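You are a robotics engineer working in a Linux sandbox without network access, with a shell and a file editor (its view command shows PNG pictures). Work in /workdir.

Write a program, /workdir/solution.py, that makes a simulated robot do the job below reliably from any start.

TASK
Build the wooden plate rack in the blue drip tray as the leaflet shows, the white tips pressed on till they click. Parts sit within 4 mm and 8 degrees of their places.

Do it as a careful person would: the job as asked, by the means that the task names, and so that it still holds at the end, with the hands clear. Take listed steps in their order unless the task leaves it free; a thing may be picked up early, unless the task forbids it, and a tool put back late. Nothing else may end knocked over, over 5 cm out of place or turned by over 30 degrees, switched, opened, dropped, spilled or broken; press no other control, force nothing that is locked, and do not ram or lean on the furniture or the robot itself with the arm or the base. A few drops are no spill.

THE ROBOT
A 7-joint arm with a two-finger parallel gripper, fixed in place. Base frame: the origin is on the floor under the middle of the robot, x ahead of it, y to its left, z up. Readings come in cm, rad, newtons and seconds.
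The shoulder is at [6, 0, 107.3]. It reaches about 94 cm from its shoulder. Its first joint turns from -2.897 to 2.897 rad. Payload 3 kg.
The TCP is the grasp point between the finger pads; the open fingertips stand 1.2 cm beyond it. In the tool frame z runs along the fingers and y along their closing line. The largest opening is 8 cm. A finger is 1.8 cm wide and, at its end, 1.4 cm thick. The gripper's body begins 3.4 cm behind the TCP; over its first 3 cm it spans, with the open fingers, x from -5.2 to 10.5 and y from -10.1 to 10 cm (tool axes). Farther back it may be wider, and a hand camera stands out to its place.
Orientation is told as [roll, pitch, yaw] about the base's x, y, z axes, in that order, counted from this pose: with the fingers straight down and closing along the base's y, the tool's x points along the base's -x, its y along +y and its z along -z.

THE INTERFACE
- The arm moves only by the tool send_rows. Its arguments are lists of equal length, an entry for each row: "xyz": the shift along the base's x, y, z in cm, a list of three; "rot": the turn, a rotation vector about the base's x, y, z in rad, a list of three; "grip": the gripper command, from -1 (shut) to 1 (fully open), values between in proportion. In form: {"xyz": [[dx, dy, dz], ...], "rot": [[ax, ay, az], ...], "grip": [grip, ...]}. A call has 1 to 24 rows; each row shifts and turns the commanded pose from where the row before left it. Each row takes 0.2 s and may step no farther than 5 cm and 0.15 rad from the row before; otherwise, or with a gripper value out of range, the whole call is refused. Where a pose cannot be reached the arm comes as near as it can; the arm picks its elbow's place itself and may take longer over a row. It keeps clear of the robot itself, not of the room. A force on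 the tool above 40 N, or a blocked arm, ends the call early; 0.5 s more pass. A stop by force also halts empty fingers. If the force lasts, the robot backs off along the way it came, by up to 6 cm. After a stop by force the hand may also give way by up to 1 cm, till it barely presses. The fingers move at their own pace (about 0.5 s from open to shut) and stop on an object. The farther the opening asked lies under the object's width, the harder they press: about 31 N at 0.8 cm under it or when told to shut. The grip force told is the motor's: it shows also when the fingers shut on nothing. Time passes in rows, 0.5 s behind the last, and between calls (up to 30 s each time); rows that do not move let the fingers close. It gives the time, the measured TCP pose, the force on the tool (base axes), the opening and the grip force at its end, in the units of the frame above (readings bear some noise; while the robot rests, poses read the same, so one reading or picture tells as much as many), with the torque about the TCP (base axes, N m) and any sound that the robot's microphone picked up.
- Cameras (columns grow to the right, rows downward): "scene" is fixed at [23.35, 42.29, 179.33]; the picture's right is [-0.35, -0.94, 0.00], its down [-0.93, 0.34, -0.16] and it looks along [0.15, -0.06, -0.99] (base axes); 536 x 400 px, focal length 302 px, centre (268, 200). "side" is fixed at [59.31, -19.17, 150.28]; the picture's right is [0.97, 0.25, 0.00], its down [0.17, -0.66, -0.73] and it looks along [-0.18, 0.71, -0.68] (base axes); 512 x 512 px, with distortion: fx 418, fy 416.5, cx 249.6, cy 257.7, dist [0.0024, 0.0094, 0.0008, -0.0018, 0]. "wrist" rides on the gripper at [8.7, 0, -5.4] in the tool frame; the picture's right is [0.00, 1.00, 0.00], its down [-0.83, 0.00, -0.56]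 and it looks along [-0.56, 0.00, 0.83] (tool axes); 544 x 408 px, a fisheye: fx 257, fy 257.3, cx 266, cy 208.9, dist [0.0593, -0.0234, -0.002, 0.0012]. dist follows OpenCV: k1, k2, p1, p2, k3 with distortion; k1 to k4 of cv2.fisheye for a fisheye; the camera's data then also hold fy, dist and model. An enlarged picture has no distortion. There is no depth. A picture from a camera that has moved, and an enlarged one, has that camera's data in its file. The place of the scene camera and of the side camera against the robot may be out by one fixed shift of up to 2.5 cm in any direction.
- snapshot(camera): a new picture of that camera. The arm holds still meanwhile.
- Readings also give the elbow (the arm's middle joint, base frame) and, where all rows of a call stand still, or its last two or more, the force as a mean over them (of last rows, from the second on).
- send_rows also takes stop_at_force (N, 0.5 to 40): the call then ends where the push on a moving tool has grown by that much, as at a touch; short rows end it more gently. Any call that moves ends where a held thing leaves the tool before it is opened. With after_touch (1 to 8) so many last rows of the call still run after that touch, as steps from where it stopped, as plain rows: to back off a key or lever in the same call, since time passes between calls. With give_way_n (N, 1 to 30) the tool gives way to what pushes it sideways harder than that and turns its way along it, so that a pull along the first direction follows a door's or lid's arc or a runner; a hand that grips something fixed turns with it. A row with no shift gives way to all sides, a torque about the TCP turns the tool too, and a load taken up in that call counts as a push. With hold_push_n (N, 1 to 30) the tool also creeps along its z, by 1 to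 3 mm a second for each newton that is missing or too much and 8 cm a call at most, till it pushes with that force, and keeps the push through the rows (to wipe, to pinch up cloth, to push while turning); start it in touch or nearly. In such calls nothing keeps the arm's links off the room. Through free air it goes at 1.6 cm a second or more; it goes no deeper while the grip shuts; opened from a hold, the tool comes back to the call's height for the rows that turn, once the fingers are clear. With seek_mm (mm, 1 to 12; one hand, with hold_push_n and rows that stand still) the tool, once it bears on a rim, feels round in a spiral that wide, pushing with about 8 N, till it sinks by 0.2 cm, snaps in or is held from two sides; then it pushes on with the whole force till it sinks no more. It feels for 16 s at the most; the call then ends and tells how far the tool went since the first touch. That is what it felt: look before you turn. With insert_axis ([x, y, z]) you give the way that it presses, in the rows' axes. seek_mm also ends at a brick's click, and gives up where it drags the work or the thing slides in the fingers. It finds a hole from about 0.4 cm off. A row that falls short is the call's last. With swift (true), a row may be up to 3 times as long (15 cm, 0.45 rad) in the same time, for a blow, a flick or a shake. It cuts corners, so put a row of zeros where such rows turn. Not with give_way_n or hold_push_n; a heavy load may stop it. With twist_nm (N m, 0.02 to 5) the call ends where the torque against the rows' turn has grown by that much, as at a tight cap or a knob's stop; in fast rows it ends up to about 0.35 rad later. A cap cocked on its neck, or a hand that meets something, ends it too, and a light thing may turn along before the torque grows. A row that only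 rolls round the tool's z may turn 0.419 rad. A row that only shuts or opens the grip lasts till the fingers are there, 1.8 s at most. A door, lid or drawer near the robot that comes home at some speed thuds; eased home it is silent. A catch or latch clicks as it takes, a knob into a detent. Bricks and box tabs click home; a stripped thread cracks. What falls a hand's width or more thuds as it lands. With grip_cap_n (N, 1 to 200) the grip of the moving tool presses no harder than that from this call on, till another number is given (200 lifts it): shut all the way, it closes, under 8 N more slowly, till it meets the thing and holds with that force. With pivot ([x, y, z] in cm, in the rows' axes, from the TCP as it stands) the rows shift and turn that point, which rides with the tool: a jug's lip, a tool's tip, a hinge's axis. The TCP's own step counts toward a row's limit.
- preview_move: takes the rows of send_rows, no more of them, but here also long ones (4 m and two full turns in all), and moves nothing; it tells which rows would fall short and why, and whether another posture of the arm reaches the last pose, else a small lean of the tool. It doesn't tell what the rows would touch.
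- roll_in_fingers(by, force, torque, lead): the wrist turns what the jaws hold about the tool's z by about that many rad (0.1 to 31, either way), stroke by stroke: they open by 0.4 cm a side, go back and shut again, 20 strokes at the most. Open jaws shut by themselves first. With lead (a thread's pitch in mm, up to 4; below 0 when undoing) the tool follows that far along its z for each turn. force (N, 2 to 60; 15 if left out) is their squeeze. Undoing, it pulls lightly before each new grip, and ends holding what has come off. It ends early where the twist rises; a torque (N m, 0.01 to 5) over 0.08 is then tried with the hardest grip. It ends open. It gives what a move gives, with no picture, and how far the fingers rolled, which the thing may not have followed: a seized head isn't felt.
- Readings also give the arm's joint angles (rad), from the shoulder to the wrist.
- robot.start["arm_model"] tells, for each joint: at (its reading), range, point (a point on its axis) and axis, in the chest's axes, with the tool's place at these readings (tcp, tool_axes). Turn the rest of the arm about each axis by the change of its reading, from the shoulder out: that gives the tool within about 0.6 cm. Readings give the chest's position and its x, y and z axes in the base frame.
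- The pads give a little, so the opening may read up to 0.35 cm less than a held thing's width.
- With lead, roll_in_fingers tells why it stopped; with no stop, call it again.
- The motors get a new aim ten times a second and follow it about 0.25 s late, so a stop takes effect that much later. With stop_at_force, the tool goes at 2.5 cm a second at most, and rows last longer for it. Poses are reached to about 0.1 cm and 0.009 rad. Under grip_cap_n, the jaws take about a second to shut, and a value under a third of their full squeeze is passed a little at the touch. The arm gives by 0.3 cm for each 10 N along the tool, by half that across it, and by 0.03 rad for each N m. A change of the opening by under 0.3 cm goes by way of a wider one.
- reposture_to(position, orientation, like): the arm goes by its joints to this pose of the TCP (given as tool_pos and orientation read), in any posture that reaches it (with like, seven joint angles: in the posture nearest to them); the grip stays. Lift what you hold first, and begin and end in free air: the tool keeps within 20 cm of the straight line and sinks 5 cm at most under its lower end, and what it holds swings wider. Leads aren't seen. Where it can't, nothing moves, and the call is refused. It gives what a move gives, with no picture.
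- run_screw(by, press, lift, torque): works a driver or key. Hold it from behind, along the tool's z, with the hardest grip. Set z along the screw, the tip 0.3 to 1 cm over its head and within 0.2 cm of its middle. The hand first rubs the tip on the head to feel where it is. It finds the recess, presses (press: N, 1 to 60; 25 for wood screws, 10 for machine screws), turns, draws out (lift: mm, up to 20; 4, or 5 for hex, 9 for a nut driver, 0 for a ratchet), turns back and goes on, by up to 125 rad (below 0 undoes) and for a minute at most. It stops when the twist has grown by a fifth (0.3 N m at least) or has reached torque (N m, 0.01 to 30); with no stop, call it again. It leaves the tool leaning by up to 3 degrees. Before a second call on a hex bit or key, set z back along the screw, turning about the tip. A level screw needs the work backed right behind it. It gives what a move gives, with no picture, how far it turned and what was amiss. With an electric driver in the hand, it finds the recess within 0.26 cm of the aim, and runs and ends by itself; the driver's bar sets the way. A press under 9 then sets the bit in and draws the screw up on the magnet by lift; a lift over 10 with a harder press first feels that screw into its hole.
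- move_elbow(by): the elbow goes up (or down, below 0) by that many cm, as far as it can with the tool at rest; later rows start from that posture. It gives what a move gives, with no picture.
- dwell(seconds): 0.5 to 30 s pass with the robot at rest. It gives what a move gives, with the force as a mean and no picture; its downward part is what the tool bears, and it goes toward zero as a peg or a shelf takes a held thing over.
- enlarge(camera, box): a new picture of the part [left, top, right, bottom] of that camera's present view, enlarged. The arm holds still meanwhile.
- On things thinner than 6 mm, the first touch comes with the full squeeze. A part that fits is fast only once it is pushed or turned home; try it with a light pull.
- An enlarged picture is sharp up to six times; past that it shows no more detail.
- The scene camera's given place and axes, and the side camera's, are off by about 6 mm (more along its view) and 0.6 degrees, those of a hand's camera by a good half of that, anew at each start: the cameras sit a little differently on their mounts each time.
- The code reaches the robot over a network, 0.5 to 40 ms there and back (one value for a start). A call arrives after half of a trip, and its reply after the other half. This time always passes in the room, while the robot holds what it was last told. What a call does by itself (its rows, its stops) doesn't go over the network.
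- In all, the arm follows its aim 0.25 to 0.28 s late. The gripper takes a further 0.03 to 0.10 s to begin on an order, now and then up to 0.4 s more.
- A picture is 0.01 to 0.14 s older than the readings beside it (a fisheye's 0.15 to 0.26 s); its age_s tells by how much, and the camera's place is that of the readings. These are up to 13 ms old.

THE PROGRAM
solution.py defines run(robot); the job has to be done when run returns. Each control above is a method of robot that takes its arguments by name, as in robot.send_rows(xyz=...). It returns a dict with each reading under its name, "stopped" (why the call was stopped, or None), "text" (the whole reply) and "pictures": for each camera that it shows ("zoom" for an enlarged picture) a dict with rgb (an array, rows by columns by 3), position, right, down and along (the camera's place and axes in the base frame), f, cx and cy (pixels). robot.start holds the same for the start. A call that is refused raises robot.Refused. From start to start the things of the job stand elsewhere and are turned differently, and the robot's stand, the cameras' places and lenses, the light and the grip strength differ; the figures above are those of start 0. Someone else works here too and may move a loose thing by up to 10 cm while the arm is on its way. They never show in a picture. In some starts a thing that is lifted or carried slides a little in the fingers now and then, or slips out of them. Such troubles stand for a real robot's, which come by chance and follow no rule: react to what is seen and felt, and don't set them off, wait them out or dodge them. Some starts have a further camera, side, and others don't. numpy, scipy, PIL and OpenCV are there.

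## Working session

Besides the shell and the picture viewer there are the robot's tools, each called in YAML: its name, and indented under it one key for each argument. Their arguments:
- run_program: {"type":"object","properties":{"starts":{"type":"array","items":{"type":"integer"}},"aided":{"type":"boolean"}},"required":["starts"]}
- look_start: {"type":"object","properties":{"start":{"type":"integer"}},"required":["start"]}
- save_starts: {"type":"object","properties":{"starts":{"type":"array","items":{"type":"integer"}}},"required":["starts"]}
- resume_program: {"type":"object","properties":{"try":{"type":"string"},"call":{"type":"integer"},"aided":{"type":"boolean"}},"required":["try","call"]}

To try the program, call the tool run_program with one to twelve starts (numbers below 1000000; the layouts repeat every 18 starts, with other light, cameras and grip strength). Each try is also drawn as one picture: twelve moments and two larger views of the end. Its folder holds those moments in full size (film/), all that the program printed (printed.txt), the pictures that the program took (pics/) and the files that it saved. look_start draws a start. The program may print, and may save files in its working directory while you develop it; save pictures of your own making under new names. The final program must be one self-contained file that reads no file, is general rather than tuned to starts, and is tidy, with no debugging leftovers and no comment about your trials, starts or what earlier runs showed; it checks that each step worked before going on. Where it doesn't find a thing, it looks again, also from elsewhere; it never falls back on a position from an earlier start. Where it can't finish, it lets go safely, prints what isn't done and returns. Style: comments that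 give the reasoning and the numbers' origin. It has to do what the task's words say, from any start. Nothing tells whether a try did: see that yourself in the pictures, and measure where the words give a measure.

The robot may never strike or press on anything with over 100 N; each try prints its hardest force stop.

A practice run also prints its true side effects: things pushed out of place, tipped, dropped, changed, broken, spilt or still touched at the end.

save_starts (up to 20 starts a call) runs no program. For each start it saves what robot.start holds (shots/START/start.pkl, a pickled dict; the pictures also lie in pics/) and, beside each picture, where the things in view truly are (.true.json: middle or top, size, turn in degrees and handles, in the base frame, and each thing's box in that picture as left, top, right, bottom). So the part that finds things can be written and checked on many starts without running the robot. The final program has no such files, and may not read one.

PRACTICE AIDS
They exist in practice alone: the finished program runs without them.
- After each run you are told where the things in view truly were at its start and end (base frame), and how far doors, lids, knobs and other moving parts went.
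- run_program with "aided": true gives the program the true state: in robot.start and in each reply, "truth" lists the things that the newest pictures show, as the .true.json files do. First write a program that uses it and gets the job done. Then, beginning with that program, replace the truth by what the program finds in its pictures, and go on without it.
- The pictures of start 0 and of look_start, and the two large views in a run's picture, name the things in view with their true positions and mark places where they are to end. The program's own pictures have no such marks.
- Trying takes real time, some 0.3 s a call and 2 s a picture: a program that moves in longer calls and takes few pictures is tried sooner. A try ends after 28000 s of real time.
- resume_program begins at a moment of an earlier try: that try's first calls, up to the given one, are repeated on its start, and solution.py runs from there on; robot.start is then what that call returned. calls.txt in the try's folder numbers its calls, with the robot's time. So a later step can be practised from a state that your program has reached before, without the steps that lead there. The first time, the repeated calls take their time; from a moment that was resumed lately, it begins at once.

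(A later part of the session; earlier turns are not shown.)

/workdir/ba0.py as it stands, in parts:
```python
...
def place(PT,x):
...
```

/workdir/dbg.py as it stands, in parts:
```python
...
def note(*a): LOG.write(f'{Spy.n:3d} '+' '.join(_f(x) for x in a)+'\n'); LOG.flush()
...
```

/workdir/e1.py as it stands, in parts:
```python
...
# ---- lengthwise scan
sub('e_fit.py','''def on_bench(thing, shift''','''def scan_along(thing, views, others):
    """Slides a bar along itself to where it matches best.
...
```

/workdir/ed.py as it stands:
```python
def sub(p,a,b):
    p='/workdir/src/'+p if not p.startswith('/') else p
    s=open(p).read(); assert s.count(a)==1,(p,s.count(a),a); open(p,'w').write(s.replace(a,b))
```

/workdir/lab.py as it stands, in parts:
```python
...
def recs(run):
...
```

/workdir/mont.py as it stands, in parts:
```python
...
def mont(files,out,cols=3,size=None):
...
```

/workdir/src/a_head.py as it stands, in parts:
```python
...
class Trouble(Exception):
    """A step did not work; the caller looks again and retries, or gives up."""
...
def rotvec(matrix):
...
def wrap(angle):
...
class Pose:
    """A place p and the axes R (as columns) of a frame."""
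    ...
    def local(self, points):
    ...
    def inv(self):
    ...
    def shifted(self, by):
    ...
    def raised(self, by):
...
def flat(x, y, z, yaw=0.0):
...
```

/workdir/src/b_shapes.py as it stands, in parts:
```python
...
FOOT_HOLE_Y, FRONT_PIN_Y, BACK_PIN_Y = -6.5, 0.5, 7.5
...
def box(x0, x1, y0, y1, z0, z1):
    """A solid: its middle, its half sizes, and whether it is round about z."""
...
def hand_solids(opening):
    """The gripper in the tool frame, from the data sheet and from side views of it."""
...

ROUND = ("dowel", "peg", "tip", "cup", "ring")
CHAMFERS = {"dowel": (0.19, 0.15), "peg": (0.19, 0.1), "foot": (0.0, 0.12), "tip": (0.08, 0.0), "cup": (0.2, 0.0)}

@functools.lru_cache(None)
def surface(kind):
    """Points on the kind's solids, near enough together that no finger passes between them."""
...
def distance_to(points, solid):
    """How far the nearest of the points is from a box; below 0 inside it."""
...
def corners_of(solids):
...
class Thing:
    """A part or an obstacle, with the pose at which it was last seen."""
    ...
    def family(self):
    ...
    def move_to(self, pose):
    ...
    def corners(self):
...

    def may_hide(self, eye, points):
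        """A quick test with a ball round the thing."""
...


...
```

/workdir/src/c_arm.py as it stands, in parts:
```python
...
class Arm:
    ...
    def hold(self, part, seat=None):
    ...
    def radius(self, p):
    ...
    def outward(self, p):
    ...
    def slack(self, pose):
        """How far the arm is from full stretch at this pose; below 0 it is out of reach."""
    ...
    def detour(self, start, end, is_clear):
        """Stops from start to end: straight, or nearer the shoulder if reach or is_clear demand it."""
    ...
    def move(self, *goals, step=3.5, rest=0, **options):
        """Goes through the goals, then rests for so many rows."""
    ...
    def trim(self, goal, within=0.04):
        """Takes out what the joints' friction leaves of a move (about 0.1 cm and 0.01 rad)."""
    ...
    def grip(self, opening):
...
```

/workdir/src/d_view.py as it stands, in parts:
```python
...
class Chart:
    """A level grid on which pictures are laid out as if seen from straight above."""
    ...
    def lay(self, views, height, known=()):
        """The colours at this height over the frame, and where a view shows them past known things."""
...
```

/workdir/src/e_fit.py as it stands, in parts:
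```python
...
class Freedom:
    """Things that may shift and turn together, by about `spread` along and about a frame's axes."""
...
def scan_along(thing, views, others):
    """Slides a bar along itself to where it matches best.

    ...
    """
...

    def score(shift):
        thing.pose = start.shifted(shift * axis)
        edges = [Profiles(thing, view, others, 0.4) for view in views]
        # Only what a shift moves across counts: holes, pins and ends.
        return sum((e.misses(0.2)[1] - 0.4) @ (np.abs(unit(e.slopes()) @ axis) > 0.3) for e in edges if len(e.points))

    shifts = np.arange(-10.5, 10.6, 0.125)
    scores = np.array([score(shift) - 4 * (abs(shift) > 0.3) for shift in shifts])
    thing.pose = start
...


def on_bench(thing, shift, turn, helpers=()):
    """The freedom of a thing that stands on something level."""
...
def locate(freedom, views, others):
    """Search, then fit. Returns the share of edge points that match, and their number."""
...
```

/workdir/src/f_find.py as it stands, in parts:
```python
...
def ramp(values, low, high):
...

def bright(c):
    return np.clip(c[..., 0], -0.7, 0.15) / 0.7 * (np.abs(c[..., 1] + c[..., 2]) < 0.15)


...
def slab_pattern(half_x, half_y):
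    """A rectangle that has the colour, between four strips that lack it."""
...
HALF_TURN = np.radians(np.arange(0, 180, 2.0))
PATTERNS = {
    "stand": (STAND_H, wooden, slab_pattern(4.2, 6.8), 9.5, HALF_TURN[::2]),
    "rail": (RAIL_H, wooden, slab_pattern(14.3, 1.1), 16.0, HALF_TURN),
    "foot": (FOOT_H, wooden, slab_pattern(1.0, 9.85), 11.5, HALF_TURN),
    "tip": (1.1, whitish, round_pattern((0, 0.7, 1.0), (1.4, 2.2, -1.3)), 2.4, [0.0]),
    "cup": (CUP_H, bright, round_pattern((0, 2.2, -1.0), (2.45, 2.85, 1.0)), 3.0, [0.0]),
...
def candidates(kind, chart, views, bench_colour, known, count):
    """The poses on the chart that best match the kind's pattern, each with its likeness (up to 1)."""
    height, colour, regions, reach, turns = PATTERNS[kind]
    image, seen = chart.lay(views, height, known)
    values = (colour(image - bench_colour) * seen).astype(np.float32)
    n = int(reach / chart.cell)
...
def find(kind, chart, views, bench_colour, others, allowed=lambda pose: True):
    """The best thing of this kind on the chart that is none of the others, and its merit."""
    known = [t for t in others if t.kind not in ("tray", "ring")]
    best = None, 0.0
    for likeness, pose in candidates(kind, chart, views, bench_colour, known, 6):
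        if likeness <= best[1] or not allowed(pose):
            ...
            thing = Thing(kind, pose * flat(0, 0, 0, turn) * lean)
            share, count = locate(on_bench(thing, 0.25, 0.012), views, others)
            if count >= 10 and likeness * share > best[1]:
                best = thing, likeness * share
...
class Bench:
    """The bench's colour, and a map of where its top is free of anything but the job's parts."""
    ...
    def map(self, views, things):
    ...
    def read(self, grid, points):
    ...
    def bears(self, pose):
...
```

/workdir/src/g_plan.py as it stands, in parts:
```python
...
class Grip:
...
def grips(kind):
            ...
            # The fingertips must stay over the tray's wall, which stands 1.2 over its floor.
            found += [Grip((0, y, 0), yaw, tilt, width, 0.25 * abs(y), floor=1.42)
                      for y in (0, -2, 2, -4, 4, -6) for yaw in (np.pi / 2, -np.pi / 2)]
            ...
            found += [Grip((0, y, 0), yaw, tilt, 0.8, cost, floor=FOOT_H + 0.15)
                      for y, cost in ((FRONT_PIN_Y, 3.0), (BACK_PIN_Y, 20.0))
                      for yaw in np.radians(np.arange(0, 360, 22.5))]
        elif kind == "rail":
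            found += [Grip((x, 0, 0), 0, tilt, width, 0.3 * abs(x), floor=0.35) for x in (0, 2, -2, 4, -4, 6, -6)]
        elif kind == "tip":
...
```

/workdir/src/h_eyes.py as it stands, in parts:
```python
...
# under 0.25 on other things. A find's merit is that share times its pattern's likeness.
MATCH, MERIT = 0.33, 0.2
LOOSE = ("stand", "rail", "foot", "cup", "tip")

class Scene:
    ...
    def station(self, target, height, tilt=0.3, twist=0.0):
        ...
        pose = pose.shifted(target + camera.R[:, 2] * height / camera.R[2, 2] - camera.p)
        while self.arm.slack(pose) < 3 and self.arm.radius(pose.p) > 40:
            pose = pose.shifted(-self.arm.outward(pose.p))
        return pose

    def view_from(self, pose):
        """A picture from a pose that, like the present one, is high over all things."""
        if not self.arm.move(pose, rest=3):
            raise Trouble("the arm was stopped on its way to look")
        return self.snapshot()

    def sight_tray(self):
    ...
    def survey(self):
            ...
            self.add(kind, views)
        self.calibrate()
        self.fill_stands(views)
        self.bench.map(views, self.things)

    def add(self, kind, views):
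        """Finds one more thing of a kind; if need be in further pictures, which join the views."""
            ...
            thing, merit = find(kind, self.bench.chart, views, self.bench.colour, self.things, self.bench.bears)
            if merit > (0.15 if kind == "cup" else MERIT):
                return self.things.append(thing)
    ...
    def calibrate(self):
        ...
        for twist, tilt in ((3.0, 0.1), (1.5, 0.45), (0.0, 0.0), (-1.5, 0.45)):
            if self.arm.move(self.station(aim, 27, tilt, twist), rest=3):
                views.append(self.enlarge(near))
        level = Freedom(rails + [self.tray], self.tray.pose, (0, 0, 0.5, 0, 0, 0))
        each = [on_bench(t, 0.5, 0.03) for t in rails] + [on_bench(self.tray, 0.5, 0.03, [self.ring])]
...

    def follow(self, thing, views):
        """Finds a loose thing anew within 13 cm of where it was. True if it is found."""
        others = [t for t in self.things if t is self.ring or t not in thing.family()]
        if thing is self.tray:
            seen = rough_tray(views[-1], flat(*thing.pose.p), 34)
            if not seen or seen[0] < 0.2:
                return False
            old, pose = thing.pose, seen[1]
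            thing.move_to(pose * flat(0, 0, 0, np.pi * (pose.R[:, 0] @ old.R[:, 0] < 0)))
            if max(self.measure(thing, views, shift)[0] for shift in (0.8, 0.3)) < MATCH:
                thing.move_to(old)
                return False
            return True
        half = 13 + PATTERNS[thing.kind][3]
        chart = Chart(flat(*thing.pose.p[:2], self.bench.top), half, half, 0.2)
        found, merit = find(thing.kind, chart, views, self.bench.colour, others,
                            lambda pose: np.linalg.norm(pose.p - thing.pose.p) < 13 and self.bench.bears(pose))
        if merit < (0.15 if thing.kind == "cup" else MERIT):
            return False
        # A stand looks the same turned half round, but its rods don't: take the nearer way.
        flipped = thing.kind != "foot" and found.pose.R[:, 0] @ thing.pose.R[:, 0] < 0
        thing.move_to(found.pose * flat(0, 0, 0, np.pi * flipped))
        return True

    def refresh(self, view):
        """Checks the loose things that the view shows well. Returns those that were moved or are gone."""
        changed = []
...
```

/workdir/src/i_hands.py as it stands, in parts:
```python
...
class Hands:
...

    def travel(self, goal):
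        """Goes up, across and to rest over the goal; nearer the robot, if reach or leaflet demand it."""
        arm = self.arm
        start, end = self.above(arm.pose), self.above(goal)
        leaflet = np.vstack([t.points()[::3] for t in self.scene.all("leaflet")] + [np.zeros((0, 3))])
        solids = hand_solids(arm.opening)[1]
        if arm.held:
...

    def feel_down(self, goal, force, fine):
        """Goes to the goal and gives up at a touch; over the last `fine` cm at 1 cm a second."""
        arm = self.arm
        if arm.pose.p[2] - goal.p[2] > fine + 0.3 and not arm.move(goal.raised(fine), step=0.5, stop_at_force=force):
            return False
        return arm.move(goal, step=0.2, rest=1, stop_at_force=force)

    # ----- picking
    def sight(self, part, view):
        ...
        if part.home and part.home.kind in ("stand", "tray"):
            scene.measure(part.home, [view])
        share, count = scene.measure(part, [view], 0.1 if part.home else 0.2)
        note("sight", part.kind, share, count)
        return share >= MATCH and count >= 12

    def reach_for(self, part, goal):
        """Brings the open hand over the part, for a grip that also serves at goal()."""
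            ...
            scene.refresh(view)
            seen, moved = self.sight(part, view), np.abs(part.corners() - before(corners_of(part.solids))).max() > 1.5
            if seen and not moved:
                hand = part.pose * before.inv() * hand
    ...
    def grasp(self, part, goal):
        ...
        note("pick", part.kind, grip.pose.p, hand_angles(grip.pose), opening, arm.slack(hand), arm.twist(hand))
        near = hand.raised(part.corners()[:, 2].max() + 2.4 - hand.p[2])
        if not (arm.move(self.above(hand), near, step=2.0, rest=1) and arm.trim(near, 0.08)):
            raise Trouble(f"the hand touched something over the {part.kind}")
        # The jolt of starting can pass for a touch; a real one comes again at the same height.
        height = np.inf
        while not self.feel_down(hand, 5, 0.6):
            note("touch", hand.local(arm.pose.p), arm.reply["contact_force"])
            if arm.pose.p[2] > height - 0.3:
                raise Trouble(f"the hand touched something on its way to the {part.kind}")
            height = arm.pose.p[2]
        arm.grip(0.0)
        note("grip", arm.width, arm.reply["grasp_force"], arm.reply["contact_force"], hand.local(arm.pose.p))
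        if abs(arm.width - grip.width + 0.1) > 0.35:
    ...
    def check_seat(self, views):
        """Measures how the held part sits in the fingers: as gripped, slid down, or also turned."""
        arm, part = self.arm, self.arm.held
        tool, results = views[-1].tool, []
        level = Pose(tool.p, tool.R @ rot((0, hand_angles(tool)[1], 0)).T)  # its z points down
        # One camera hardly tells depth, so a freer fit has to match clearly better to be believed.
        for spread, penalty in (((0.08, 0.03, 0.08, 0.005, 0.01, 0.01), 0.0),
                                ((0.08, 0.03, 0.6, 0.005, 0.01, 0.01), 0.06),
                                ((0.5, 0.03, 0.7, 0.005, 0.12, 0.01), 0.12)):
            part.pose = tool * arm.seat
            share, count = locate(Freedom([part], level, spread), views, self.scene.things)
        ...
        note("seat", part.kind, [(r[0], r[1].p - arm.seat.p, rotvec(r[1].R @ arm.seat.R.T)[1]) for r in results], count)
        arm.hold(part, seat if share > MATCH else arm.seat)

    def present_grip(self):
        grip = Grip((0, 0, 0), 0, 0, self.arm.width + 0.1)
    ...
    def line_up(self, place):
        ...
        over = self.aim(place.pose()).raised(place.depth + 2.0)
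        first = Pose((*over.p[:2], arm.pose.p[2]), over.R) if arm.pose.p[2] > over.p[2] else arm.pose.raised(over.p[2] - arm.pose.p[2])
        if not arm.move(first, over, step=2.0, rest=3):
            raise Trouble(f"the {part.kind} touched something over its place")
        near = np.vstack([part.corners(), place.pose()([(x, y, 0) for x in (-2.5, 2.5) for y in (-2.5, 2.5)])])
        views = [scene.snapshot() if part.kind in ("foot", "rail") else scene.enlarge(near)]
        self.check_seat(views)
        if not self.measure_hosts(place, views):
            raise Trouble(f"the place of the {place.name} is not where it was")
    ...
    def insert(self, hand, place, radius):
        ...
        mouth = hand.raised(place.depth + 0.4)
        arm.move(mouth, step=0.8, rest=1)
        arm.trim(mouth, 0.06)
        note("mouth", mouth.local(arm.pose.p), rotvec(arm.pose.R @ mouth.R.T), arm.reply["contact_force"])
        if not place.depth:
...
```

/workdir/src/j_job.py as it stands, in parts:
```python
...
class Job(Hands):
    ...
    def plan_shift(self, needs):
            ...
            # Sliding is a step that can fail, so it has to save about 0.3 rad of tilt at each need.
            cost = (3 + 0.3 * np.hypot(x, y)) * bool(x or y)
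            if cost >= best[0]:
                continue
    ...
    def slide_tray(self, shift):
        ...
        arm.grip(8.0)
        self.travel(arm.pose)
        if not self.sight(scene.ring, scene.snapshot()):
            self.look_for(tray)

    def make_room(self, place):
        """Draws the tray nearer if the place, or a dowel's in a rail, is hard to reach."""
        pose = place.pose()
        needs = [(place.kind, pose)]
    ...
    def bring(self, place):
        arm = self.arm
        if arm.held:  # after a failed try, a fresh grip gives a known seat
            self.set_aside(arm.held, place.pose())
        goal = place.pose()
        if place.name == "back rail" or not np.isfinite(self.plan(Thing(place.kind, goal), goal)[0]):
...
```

View /tmp/m.png

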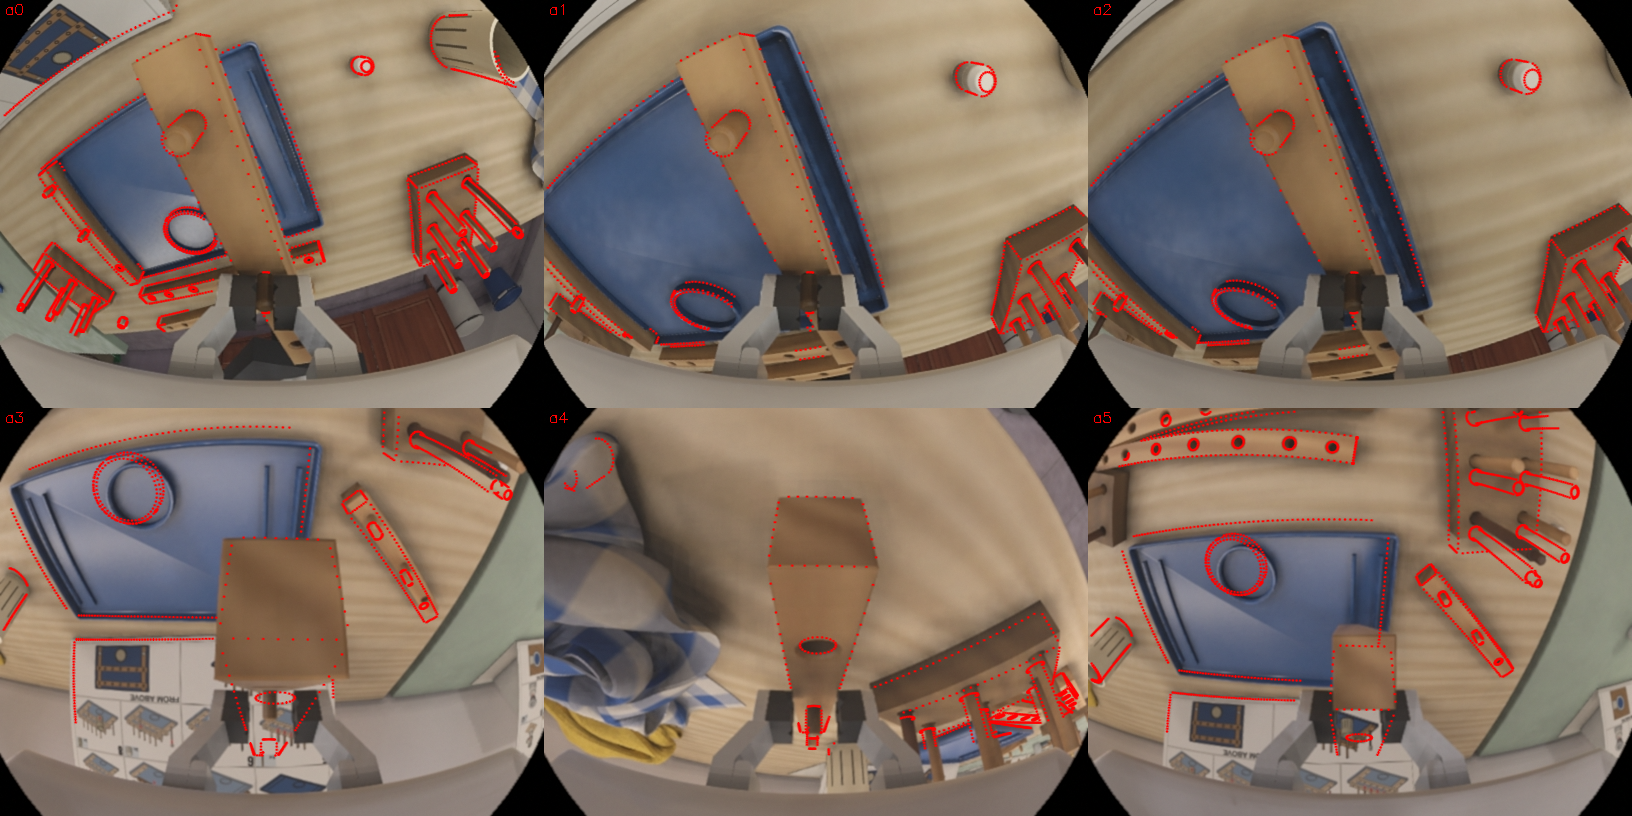

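```bash
cd /workdir; cat > e2.py <<'EOF'
from ed import sub
sub('e_fit.py','''    thing.pose = start
    if abs(shifts[scores.argmax()]) > 0.3:
        thing.move_to(start.shifted(shifts[scores.argmax()] * axis))
    return shifts, scores
''','''    best, thing.pose = shifts[scores.argmax()], start
    if abs(best) > 0.3:
        thing.move_to(start.shifted(best * axis))
''')
sub('e_fit.py','''    scores = np.array([score(shift) - 4 * (abs(shift) > 0.3) for shift in shifts])''',
'''    # A hole has some 25 edge points; a shift has to explain a good part of one more.
    scores = np.array([score(shift) - 8 * (abs(shift) > 0.3) for shift in shifts])''')
sub('b_shapes.py','''ROUND = ("dowel", "peg", "tip", "cup", "ring")''','''ROUND, BARS = ("dowel", "peg", "tip", "cup", "ring"), ("foot", "rail")''')
# ---- tray pattern
sub('f_find.py','''def bright(c):''','''def blue(c):
    return ramp(c[..., 1] + c[..., 2], -0.45, -0.7)


def bright(c):''')
sub('f_find.py','''PATTERNS = {
''','''PATTERNS = {
    "tray": (1.0, blue, slab_pattern(15.3, 10.3), 20.0, HALF_TURN),
''')
sub('f_find.py','''            share, count = locate(on_bench(thing, 0.25, 0.012), views, others)
''','''            share, count = locate(on_bench(thing, 0.5 if kind == "tray" else 0.25, 0.012), views, others)
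''')
# ---- grips
sub('g_plan.py','''            found += [Grip((0, y, 0), yaw, tilt, width, 0.25 * abs(y), floor=1.42)''',
'''            found += [Grip((0, y, 0), yaw, tilt, width, off_centre(y), floor=1.42)''')
sub('g_plan.py','''for y, cost in ((FRONT_PIN_Y, 3.0), (BACK_PIN_Y, 20.0))''','''for y, cost in ((FRONT_PIN_Y, 2.0), (BACK_PIN_Y, 30.0))''')
sub('g_plan.py','''width, 0.3 * abs(x), floor=0.35)''','''width, off_centre(x), floor=0.35)''')
sub('g_plan.py','''@functools.lru_cache(None)
def grips''','''def off_centre(by):
    """The cost of holding a bar off its centre of mass, where it may swing in the fingers."""
    return 12.0 + abs(by) if by else 0.0


@functools.lru_cache(None)
def grips''')
# ---- eyes
sub('h_eyes.py','''        while self.arm.slack(pose) < 3 and self.arm.radius(pose.p) > 40:
            pose = pose.shifted(-self.arm.outward(pose.p))
        return pose

    def view_from(self, pose):
        """A picture from a pose that, like the present one, is high over all things."""
        if not self.arm.move(pose, rest=3):
            raise Trouble("the arm was stopped on its way to look")
        return self.snapshot()
''','''        while (self.arm.slack(pose) < 3 or not self.clears_leaflet(pose)) and self.arm.radius(pose.p) > 40:
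            pose = pose.shifted(-self.arm.outward(pose.p))
        return pose

    def clears_leaflet(self, hand):
        """The leaflet is the one thing that is too tall to pass over."""
        arm = self.arm
        solids = sum(hand_solids(arm.opening), [])
        if arm.held:
            load = arm.seat(corners_of(arm.held.solids))
            solids.append(box(*np.stack([load.min(0), load.max(0)], 1).ravel()))
        return all(distance_to(hand.local(t.points()[::3]), solid) > 1.0
                   for t in self.all("leaflet") for solid in solids)

    def fly(self, goal, by_way_of=None):
        """Goes to rest at a pose that is high over all things, as the present one or by_way_of is."""
        arm = self.arm
        stops = arm.detour(by_way_of or arm.pose, goal, self.clears_leaflet)
        # The arm follows 0.25 s late and so cuts corners: it is to be clear before it turns off.
        stops = [by_way_of] + stops if by_way_of else stops[1:]
        if not arm.move(*stops, rest=3):
            raise Trouble(f"the arm was stopped on its way ({arm.reply['stopped']})")

    def view_from(self, pose):
        self.fly(pose)
        return self.snapshot()
''')
sub('h_eyes.py','''            if self.arm.move(self.station(aim, 27, tilt, twist), rest=3):
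                views.append(self.enlarge(near))
''','''            self.fly(self.station(aim, 27, tilt, twist))
            views.append(self.enlarge(near))
''')
sub('h_eyes.py','''        self.calibrate()
        self.fill_stands(views)
''','''        self.calibrate()
        for thing, shift in itertools.product(self.all("tray", "leaflet", *LOOSE), (0.6, 0.15)):
            note("again", thing.kind, thing.pose.p, self.measure(thing, views, shift), thing.pose.p)
        self.fill_stands(views)
''')
s=open('src/h_eyes.py').read()
a=s.index('        if thing is self.tray:\n            seen = rough_tray'); b=s.index('        half = 13 + PATTERNS')
open('src/h_eyes.py','w').write(s[:a]+s[b:])
sub('h_eyes.py','''        others = [t for t in self.things if t is self.ring or t not in thing.family()]
''','''        others = [t for t in self.things if t not in thing.family()]
''')
sub('h_eyes.py','''half, half, 0.2)
        found''','''half, half, 0.4 if thing is self.tray else 0.2)
        found''')
sub('h_eyes.py','''        if merit < (0.15 if thing.kind == "cup" else MERIT):
            return False''','''        if merit < MERIT[thing.kind]:
            return False''')
sub('h_eyes.py','''            if merit > (0.15 if kind == "cup" else MERIT):''','''            if merit > MERIT[kind]:''')
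sub('h_eyes.py','''MATCH, MERIT = 0.33, 0.2
''','''MATCH = 0.33
MERIT = dict.fromkeys(PATTERNS, 0.2) | {"cup": 0.15, "tray": 0.12}
''')
sub('h_eyes.py','''        thing.move_to(found.pose * flat(0, 0, 0, np.pi * flipped))
        return True''','''        thing.move_to(found.pose * flat(0, 0, 0, np.pi * flipped))
        if thing.kind in BARS:
            scan_along(thing, views, self.things)
        self.measure(thing, views, 0.3)
        return True''')
# ---- hands
s=open('src/i_hands.py').read()
a=s.index('    def travel(self, goal):'); b=s.index('    def feel_down(')
s=s[:a]+'''    def travel(self, goal):
        """Goes up, across and to rest over the goal."""
        start = self.above(self.arm.pose)
        self.scene.fly(self.above(goal), start if start.p[2] > self.arm.pose.p[2] + 0.5 else None)

'''+s[b:]
open('src/i_hands.py','w').write(s)
sub('i_hands.py','''        if arm.held:
            points = np.vstack([points, arm.seat(corners_of(arm.held.solids))])
        return -(points @ hand.R[2]).min()''','''        swing = 0.0
        if arm.held:
            points = np.vstack([points, arm.seat(corners_of(arm.held.solids))])
            if arm.held.kind in BARS:  # held off its middle, it may dip at one end
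                swing = np.clip(4 * (np.hypot(*arm.seat.inv().p[:2]) - 1), 0, 10)
        return swing - (points @ hand.R[2]).min()''')
sub('i_hands.py','''        return arm.move(goal, step=0.2, rest=1, stop_at_force=force)
''','''        return arm.move(goal, step=0.2 if fine else 0.5, rest=1 if fine else 3, stop_at_force=force)

    def lower(self, goal, fine=0.0):
        """Goes down to the goal through what should be free air. False if it isn't."""
        # The jolt of starting can pass for a touch; a real one comes again at the same height.
        height = np.inf
        while not self.feel_down(goal, 5, fine):
            note("touch", goal.local(self.arm.pose.p), self.arm.reply["contact_force"])
            if self.arm.pose.p[2] > height - 0.3:
                return False
            height = self.arm.pose.p[2]
        return True
''')
sub('i_hands.py','''        if arm.pose.p[2] - goal.p[2] > fine + 0.3 and not arm.move(goal.raised(fine), step=0.5, stop_at_force=force):
            return False
''','''        if fine and arm.pose.p[2] - goal.p[2] > fine + 0.3:
            if not arm.move(goal.raised(fine), step=0.5, stop_at_force=force):
                return False
''')
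sub('i_hands.py','''            scene.measure(part.home, [view])
        share, count = scene.measure(part, [view], 0.1 if part.home else 0.2)
        note("sight", part.kind, share, count)
''','''            scene.measure(part.home, [view])
        if part.kind in BARS and not part.home:
            scan_along(part, [view], scene.things)
        share, count = scene.measure(part, [view], 0.1 if part.home else 0.2)
        note("sight", part.kind, share, count)
''')
sub('i_hands.py','''            seen, moved = self.sight(part, view), np.abs(part.corners() - before(corners_of(part.solids))).max() > 1.5
''','''            seen, moved = self.sight(part, view), part.gone_from(before) > 1.5
''')
sub('b_shapes.py','''    def may_hide(self''','''    def gone_from(self, pose):
        """How far its corners are from where they were at that pose."""
        return np.linalg.norm(self.corners() - pose(corners_of(self.solids)), axis=1).max()

    def may_hide(self''')
s=open('src/i_hands.py').read()
a=s.index('        near = hand.raised(part.corners()'); b=s.index('        arm.grip(0.0)')
s=s[:a]+'''        near = hand.raised(part.corners()[:, 2].max() + 2.4 - hand.p[2])
        if not (arm.move(Pose((*near.p[:2], arm.pose.p[2]), near.R)) and self.lower(near)):
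            raise Trouble(f"the hand touched something over the {part.kind}")
        # A last look from close by, since a loose thing may be moved at any time.
        before = part.pose
        if not self.sight(part, self.scene.snapshot()) or part.gone_from(before) > 0.8:
            raise Trouble(f"the {part.kind} is no longer where it was")
        note("near", before.local(part.pose.p), rotvec(before.R.T @ part.pose.R)[2])
        near, hand = (part.pose * before.inv() * pose for pose in (near, hand))
        if not (arm.trim(near, 0.08) and self.lower(hand, 0.6)):
            raise Trouble(f"the hand touched something on its way to the {part.kind}")
'''+s[b:]
open('src/i_hands.py','w').write(s)
sub('i_hands.py','''        """Measures how the held part sits in the fingers: as gripped, slid down, or also turned."""''',
'''        """Measures how the held part sits in the fingers: as gripped, slid down, or also turned.

        True if one of these matches the pictures.
        """''')
sub('i_hands.py','''        for spread, penalty in (((0.08, 0.03, 0.08, 0.005, 0.01, 0.01), 0.0),
                                ((0.08, 0.03, 0.6, 0.005, 0.01, 0.01), 0.06),
                                ((0.5, 0.03, 0.7, 0.005, 0.12, 0.01), 0.12)):
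''','''        ways = [((0.08, 0.03, 0.08, 0.005, 0.01, 0.01), 0.0),
                ((0.08, 0.03, 0.6, 0.005, 0.01, 0.01), 0.06),
                ((0.5, 0.03, 0.7, 0.005, 0.12, 0.01), 0.12)]
        if part.kind == "foot" and arm.width < 1:  # held by a pin, it can also turn about that
            ways.append(((0.1, 0.03, 0.5, 0.005, 0.04, 0.12), 0.09))
        for spread, penalty in ways:
''')
sub('i_hands.py','''        arm.hold(part, seat if share > MATCH else arm.seat)
''','''        arm.hold(part, seat if share > MATCH else arm.seat)
        return share > MATCH
''')
sub('i_hands.py','''        first = Pose((*over.p[:2], arm.pose.p[2]), over.R) if arm.pose.p[2] > over.p[2] else arm.pose.raised(over.p[2] - arm.pose.p[2])
        if not arm.move(first, over, step=2.0, rest=3):
            raise Trouble(f"the {part.kind} touched something over its place")
''','''        if arm.pose.p[2] > over.p[2]:
            clear = arm.move(Pose((*over.p[:2], arm.pose.p[2]), over.R)) and self.lower(over)
        else:
            clear = arm.move(arm.pose.raised(over.p[2] - arm.pose.p[2]), over, step=1.0, rest=3)
        if not clear:
            raise Trouble(f"the {part.kind} touched something over its place")
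''')
sub('i_hands.py','''        views = [scene.snapshot() if part.kind in ("foot", "rail") else scene.enlarge(near)]
        self.check_seat(views)
''','''        views = [scene.snapshot() if part.kind in BARS else scene.enlarge(near)]
        if not self.check_seat(views) and place.depth:
            raise Trouble(f"the {part.kind} does not sit in the fingers as it should")
''')
sub('i_hands.py','''        arm.move(mouth, step=0.8, rest=1)
        arm.trim(mouth, 0.06)
''','''        arm.move(mouth.raised(1.2))
        if self.lower(mouth):
            arm.trim(mouth, 0.06)
''')
sub('j_job.py','''            cost = (3 + 0.3 * np.hypot(x, y)) * bool(x or y)
''','''            # Drawn sideways by its ring, the tray tends to swing round behind it.
            cost = (3 + 0.3 * abs(y) + 0.8 * abs(x)) * bool(x or y)
''')
sub('j_job.py','''        self.travel(arm.pose)
        if not self.sight(scene.ring, scene.snapshot()):
            self.look_for(tray)
''','''        self.travel(arm.pose)
        view = scene.snapshot()
        # The ring is where the hand left it, but the tray may have turned about it.
        locate(Freedom([tray, *tray.riders], scene.ring.pose, (0.2, 0.2, 0, 0, 0, 0.06)), [view], scene.things)
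        if scene.measure(tray, [view])[0] < MATCH:
            self.look_for(tray)
''')
EOF
python3 e2.py; cat > t6.py <<'EOF'
from lab import *
import itertools
class A: held=None
for run,ns in (('015_start8',(96,98,100,102,107)),('015_start6',(31,33,35,37)),('015_start15',(91,93,95))):
  R=recs(run); print(run,[n for n in R if ns[0]-3<n<ns[-1]+3])
  for n in R:
    if not ns[0]<=n<=ns[-1]: continue
    v,K,h=R[n]; sc=Scene.__new__(Scene); sc.things=K; sc.tray=K[0]; sc.arm=A
    sc.bench=Bench(K[0],[R[k][0] for k in list(R)[:6]])
    tray=K[0]; old=tray.pose; t0=time.time()
    others=[t for t in K if t not in tray.family()]
    ch=Chart(flat(*old.p),33,33,0.4)
    print('   cand',[round(float(c[0]),2) for c in candidates('tray',ch,[v],sc.bench.colour,[t for t in others],3)], find('tray',ch,[v],sc.bench.colour,others)[1])
    ok=sc.follow(tray,[v]); print(n,ok,old.local(tray.pose.p),wrap(tray.pose.yaw-old.yaw),sc.measure(tray,[v]),'%.1f'%(time.time()-t0))
    if n==96:
        tray.move_to(old); F=Freedom([tray, *tray.riders], K[1].pose, (0.2, 0.2, 0, 0, 0, 0.06)); print(locate(F,[v],K),old.local(tray.pose.p),wrap(tray.pose.yaw-old.yaw))
EOF
OMP_NUM_THREADS=1 python3 t6.py
```

```text
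015_start8 [96, 100, 102, 104, 107]
   cand [0.46, 0.46, 0.46] 0.2567688003091708
96 True [-0.813  0.496  0.   ] 0.1507763450998465 (np.float64(0.500816963765223), np.float64(917.0)) 1.5
(np.float64(0.4386101705051182), np.float64(538.0)) [-0.772  0.499  0.   ] 0.14426483258104827
   cand [0.5, 0.5, 0.5] 0.21741769263542196
100 True [3.498 1.038 0.   ] 0.14339677613360813 (np.float64(0.22300185460293845), np.float64(1049.0)) 1.5
   cand [0.61, 0.61, 0.6] 0.2566126273515903
102 True [-0.722  0.511  0.   ] 0.14848544318712698 (np.float64(0.4644404736116872), np.float64(1076.0)) 1.5
   cand [0.52, 0.52, 0.52] 0.2192664745308941
104 True [-0.784  0.465  0.   ] 0.15060495620306424 (np.float64(0.42499735021592216), np.float64(1031.0)) 1.4
   cand [0.38, 0.38, 0.38] 0.19274418059749562
107 True [-0.63  -4.723  0.   ] -1.4235180857839413 (np.float64(0.15380200695500737), np.float64(809.0)) 1.4
015_start6 [31, 34, 36, 38]
   cand [0.42, 0.39, 0.39] 0.2600566762210815
31 True [-0.967  0.896  0.   ] -0.006147490332095273 (np.float64(0.4519674671827793), np.float64(314.0)) 1.3
   cand [0.28, 0.19, 0.18] 0.15453404666440523
34 True [-0.959  1.106  0.   ] -0.005774213893119384 (np.float64(0.553085140474273), np.float64(118.0)) 1.2
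   cand [0.31, 0.31, 0.31] 0.03125015953334441
36 False [0. 0. 0.] 0.0 (np.float64(0.23917374292478383), np.float64(102.0)) 1.2
015_start15 [89, 92, 94, 96]
   cand [0.52, 0.52, 0.51] 0.32106602485587243
92 True [-0.007 -0.108  0.   ] 0.0025053048183227844 (np.float64(0.4034268743889265), np.float64(1046.0)) 1.4
   cand [0.62, 0.62, 0.62] 0.27259832156262
94 True [ 0.018 -0.074  0.   ] 0.0038309353667362878 (np.float64(0.459483948677739), np.float64(973.0)) 1.4
```

```bash
cd /workdir; cat > t7.py <<'EOF'
from lab import *
ims=[]
for run,ns in (('015_start8',(96,100,107)),('015_start6',(34,36)),('015_start15',(94,))):
  R=recs(run)
  for n in ns:
    v,K,h=R[n]; b=Bench(K[0],[R[k][0] for k in list(R)[:6]]); tray=K[0]
    ch=Chart(flat(*tray.pose.p),33,33,0.4)
    im,seen=ch.lay([v],1.0,[t for t in K if t not in tray.family()])
    c=im-b.colour; t=(c[...,1]+c[...,2])
    g=np.clip(-t*200,0,255).astype(np.uint8); g=cv2.applyColorMap(g,cv2.COLORMAP_JET); g[~seen]=0
    cv2.imwrite(f'/tmp/a{len(ims)}.png',cv2.resize(g,None,fx=3,fy=3,interpolation=cv2.INTER_NEAREST)); ims.append(f'/tmp/a{len(ims)}.png')
    print(b.colour)
import os; os.system('python3 mont.py /tmp/m.png 3 400 '+' '.join(ims))
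EOF
OMP_NUM_THREADS=1 python3 t7.py
```

```text
[4.958 0.116 0.197]
[4.958 0.116 0.197]
[4.958 0.116 0.197]
[4.909 0.16  0.208]
[4.909 0.16  0.208]
[5.042 0.116 0.205]
```

View /tmp/m.png

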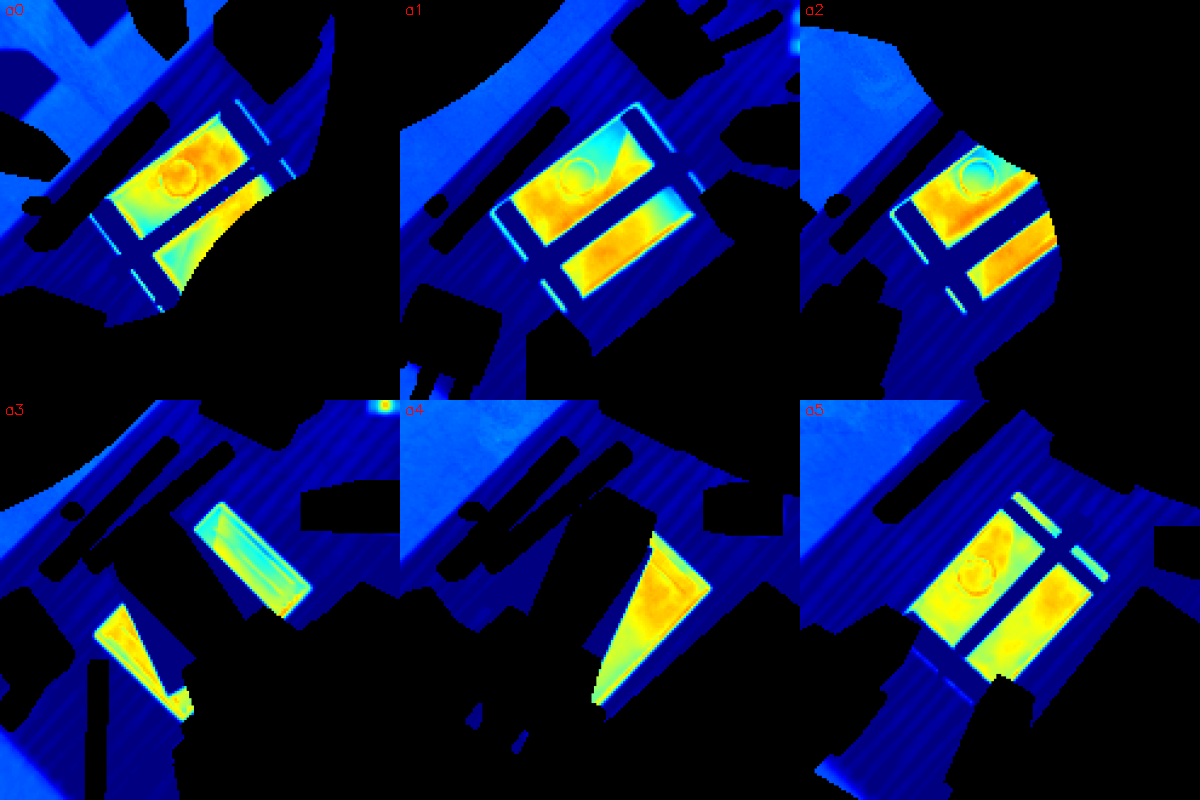

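```bash
cd /workdir; python3 - <<'EOF'
from ed import sub
s=open('src/h_eyes.py').read()
a=s.index('    def follow(self'); b=s.index('    def refresh(self')
s=s[:a]+'''    def follow(self, thing, views):
        """Finds a loose thing anew within 13 cm of where it was. True if it is found."""
        kind, old = thing.kind, thing.pose
        others = [t for t in self.things if t not in thing.family()]
        half = 13 + PATTERNS[kind][3]
        chart = Chart(flat(*old.p[:2], self.bench.top), half, half, 0.4 if kind == "tray" else 0.2)
        best = MERIT[kind], None
        for likeness, pose in candidates(kind, chart, views, self.bench.colour, others, 12):
            if likeness <= best[0] or np.linalg.norm((pose.p - old.p)[:2]) > 13 or not self.bench.bears(pose):
                continue
            # The patterns are the same turned half round. Its pins tell how a foot lies;
            # for the others the nearer way is taken.
            for flip in (0, 1) if kind == "foot" else (pose.R[:, 0] @ old.R[:, 0] < 0,):
                thing.move_to(pose * flat(0, 0, 0, np.pi * flip))
                share, count = self.measure(thing, views, 0.6 if kind == "tray" else 0.25)
                if share >= MATCH and count >= 12 and likeness * share > best[0]:
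                    best = likeness * share, thing.pose
        thing.move_to(best[1] or old)
        if best[1] and kind in BARS:
            scan_along(thing, views, self.things)
            self.measure(thing, views)
        return bool(best[1])

'''+s[b:]
open('src/h_eyes.py','w').write(s)
sub('f_find.py','''    image, seen = chart.lay(views, height, known)
    values = (colour''','''    image, seen = chart.lay(views, height, [t for t in known if t.kind not in ("tray", "ring")])
    values = (colour''')
sub('f_find.py','''    known = [t for t in others if t.kind not in ("tray", "ring")]
    best = None, 0.0
    for likeness, pose in candidates(kind, chart, views, bench_colour, known, 6):''','''    best = None, 0.0
    for likeness, pose in candidates(kind, chart, views, bench_colour, others, 6):''')
sub('f_find.py','on_bench(thing, 0.5 if kind == "tray" else 0.25, 0.012)','on_bench(thing, 0.25, 0.012)')
sub('f_find.py','ramp(c[..., 1] + c[..., 2], -0.45, -0.7)','ramp(c[..., 1] + c[..., 2], -0.3, -0.5)')
EOF
sed -i '/cand/d' t6.py; OMP_NUM_THREADS=1 python3 t6.py; python3 mont.py /tmp/m.png 2 600 runs/015_start6/o0050.jpg runs/015_start6/o0043.jpg runs/015_start6/o0004.jpg runs/015_start6/o0006.jpg
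```

```text
015_start8 [96, 100, 102, 104, 107]
96 True [-0.811  0.496  0.   ] 0.15076854650490246 (np.float64(0.5000761710280158), np.float64(917.0)) 2.7
(np.float64(0.43861017050529744), np.float64(538.0)) [-0.772  0.499  0.   ] 0.14426483258105094
100 True [-0.724  0.45   0.   ] 0.15006344812745365 (np.float64(0.44212760644372767), np.float64(1091.0)) 2.8
102 True [-0.722  0.505  0.   ] 0.14819300123213752 (np.float64(0.46192822474122874), np.float64(1076.0)) 3.0
104 True [-0.779  0.464  0.   ] 0.15083741752271873 (np.float64(0.4236400631726232), np.float64(1031.0)) 2.7
107 True [-0.766  0.505  0.   ] 0.15088245065030925 (np.float64(0.47517762134877445), np.float64(714.0)) 2.2
015_start6 [31, 34, 36, 38]
31 True [-0.967  0.896  0.   ] -0.00613153240569142 (np.float64(0.4517412233327395), np.float64(314.0)) 1.0
34 True [-0.974  1.108  0.   ] -0.005821200841633178 (np.float64(0.5438153093952174), np.float64(119.0)) 0.7
36 False [0. 0. 0.] 0.0 (np.float64(0.23917374292477975), np.float64(102.0)) 0.8
015_start15 [89, 92, 94, 96]
92 True [-0.01  -0.113  0.   ] 0.002428302787113701 (np.float64(0.40205018684805754), np.float64(1046.0)) 2.4
94 True [ 0.021 -0.073  0.   ] 0.00405407174037542 (np.float64(0.4618134424088899), np.float64(973.0)) 2.4
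```

View /tmp/m.png

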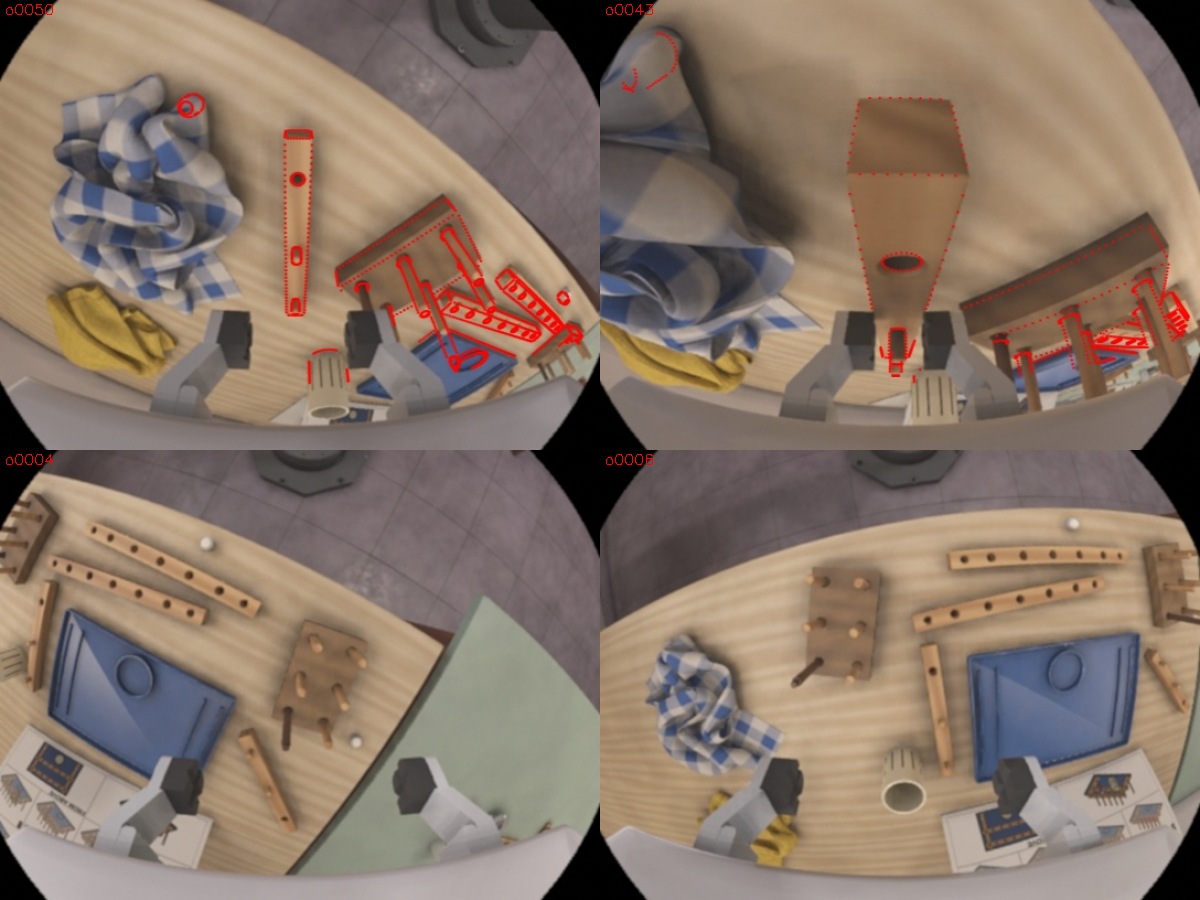

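```bash
cd /workdir; cat > t8.py <<'EOF'
from lab import *
class A: held=None
for run in ('015_start6','015_start8','015_start15','015_start3','015_start10','015_start12','014_start4','014_start13'):
    R=recs(run); ns=list(R); last=R[ns[-1]][0].mount
    V=[]
    for n in ns:
        if R[n][0].picture.get('model')!='fisheye': break
        V.append(R[n][0]); V[-1].mount=last
    n1=[n for n in ns[len(V):] if R[n][0].picture.get('model')=='fisheye'][0]
    K=R[n1][1]; sc=Scene.__new__(Scene); sc.things=K; sc.tray=K[0]; sc.arm=A
    out=[]
    for t in sc.all('tray','leaflet',*LOOSE):
        old=t.pose; r=[sc.measure(t,V,s) for s in (0.6,0.15)]; out.append('%s %.2f/%.2f'%(t.kind,r[1][0],t.gone_from(old)))
    print(run,len(V),*out)
    O=[t for t in K if t.kind!='tip']
    b=Bench(K[0],V); b.map(V,O)
    o=[]
    for lk,pose in candidates('tip',b.chart,V,b.colour,O,6):
        t=Thing('tip',pose); s,c=locate(on_bench(t,.25,0),V,O)
        o.append('%.2f*%.2f(%d,pl %.2f)'%(lk,s,c,b.read(b.plain,pose.p)))
    print('   ',*o)
EOF
OMP_NUM_THREADS=1 python3 t8.py
```

```text
015_start6 6 tray 0.43/1.82 leaflet 0.47/0.52 stand 0.56/0.41 stand 0.43/0.64 rail 0.48/0.13 rail 0.47/0.11 foot 0.40/0.46 foot 0.47/0.59 cup 0.39/0.91 tip 0.34/0.26 tip 0.28/0.00
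    0.98*0.42(136,pl 0.89) 0.97*0.35(404,pl 0.90) 0.82*0.37(132,pl 0.00) 0.77*0.29(128,pl 0.28) 0.69*0.32(21,pl 0.41) 0.67*0.33(132,pl 0.00)
015_start8 8 tray 0.45/0.06 leaflet 0.61/0.58 stand 0.64/0.11 stand 0.60/0.02 rail 0.56/0.01 rail 0.60/0.02 foot 0.56/0.09 foot 0.56/0.03 cup 0.45/0.03 tip 0.50/0.19 tip 0.38/0.05
    0.75*0.32(130,pl 0.32) 0.74*0.29(132,pl 0.00) 0.72*0.49(131,pl 0.88) 0.71*0.25(132,pl 0.00) 0.70*0.34(153,pl 0.00) 0.62*0.28(173,pl 0.50)
015_start15 6 tray 0.49/0.18 leaflet 0.55/0.24 stand 0.55/0.15 stand 0.66/0.19 rail 0.60/0.07 rail 0.58/0.08 foot 0.60/0.14 foot 0.60/0.19 cup 0.41/0.14 tip 0.46/0.20 tip 0.47/0.27
    0.97*0.46(191,pl 0.90) 0.85*0.46(199,pl 0.91) 0.78*0.29(188,pl 0.00) 0.74*0.17(64,pl 0.22) 0.72*0.18(45,pl 0.29) 0.67*0.16(55,pl 0.22)
015_start3 6 tray 0.45/0.14 leaflet 0.50/0.63 stand 0.62/0.31 stand 0.65/0.31 rail 0.54/0.06 rail 0.57/0.05 foot 0.59/0.23 foot 0.54/0.39 cup 0.42/0.27 tip 0.44/0.27 tip 0.47/0.18
    0.97*0.47(271,pl 0.90) 0.90*0.44(366,pl 0.91) 0.78*0.26(122,pl 0.00) 0.70*0.33(106,pl 0.00) 0.65*0.32(144,pl 0.00) 0.65*0.25(196,pl 0.40)
015_start10 6 tray 0.52/0.08 leaflet 0.70/0.72 stand 0.72/0.04 stand 0.76/0.06 rail 0.75/0.03 rail 0.73/0.03 foot 0.69/0.10 foot 0.70/1.99 cup 0.52/0.03 tip 0.53/0.05 tip 0.46/0.05
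    1.00*0.46(199,pl 0.92) 0.99*0.53(233,pl 0.92) 0.79*0.31(66,pl 0.00) 0.78*0.38(68,pl 0.00) 0.78*0.27(131,pl 0.00) 0.72*0.28(64,pl 0.29)
015_start12 6 tray 0.52/0.09 leaflet 0.62/0.20 stand 0.59/0.19 stand 0.68/0.14 rail 0.62/0.06 rail 0.64/0.07 foot 0.63/0.23 foot 0.61/0.21 cup 0.48/0.24 tip 0.50/0.18 tip 0.46/0.14
    1.00*0.47(380,pl 0.90) 0.98*0.51(386,pl 0.92) 0.80*0.24(110,pl 0.00) 0.71*0.32(147,pl 0.00) 0.69*0.36(196,pl 0.61) 0.68*0.34(196,pl 0.41)
014_start4 6 tray 0.49/0.06 leaflet 0.73/0.40 stand 0.76/0.12 stand 0.70/0.13 rail 0.68/0.02 rail 0.68/0.02 foot 0.68/0.08 foot 0.72/1.38 cup 0.50/0.16 tip 0.50/0.08 tip 0.46/0.14
    1.00*0.45(300,pl 0.91) 0.92*0.50(323,pl 0.91) 0.84*0.20(202,pl 0.00) 0.76*0.39(64,pl 0.69) 0.72*0.31(117,pl 0.00) 0.69*0.36(64,pl 0.68)
014_start13 6 tray 0.44/0.07 leaflet 0.71/0.18 stand 0.67/0.20 stand 0.70/0.17 rail 0.64/0.03 rail 0.57/0.03 foot 0.64/0.15 foot 0.72/0.29 cup 0.46/0.27 tip 0.44/0.19 tip 0.53/0.12
    1.00*0.45(237,pl 0.90) 0.79*0.53(334,pl 0.89) 0.65*0.33(132,pl 0.00) 0.64*0.39(132,pl 0.32) 0.63*0.08(199,pl 0.00) 0.60*0.43(132,pl 0.00)
```

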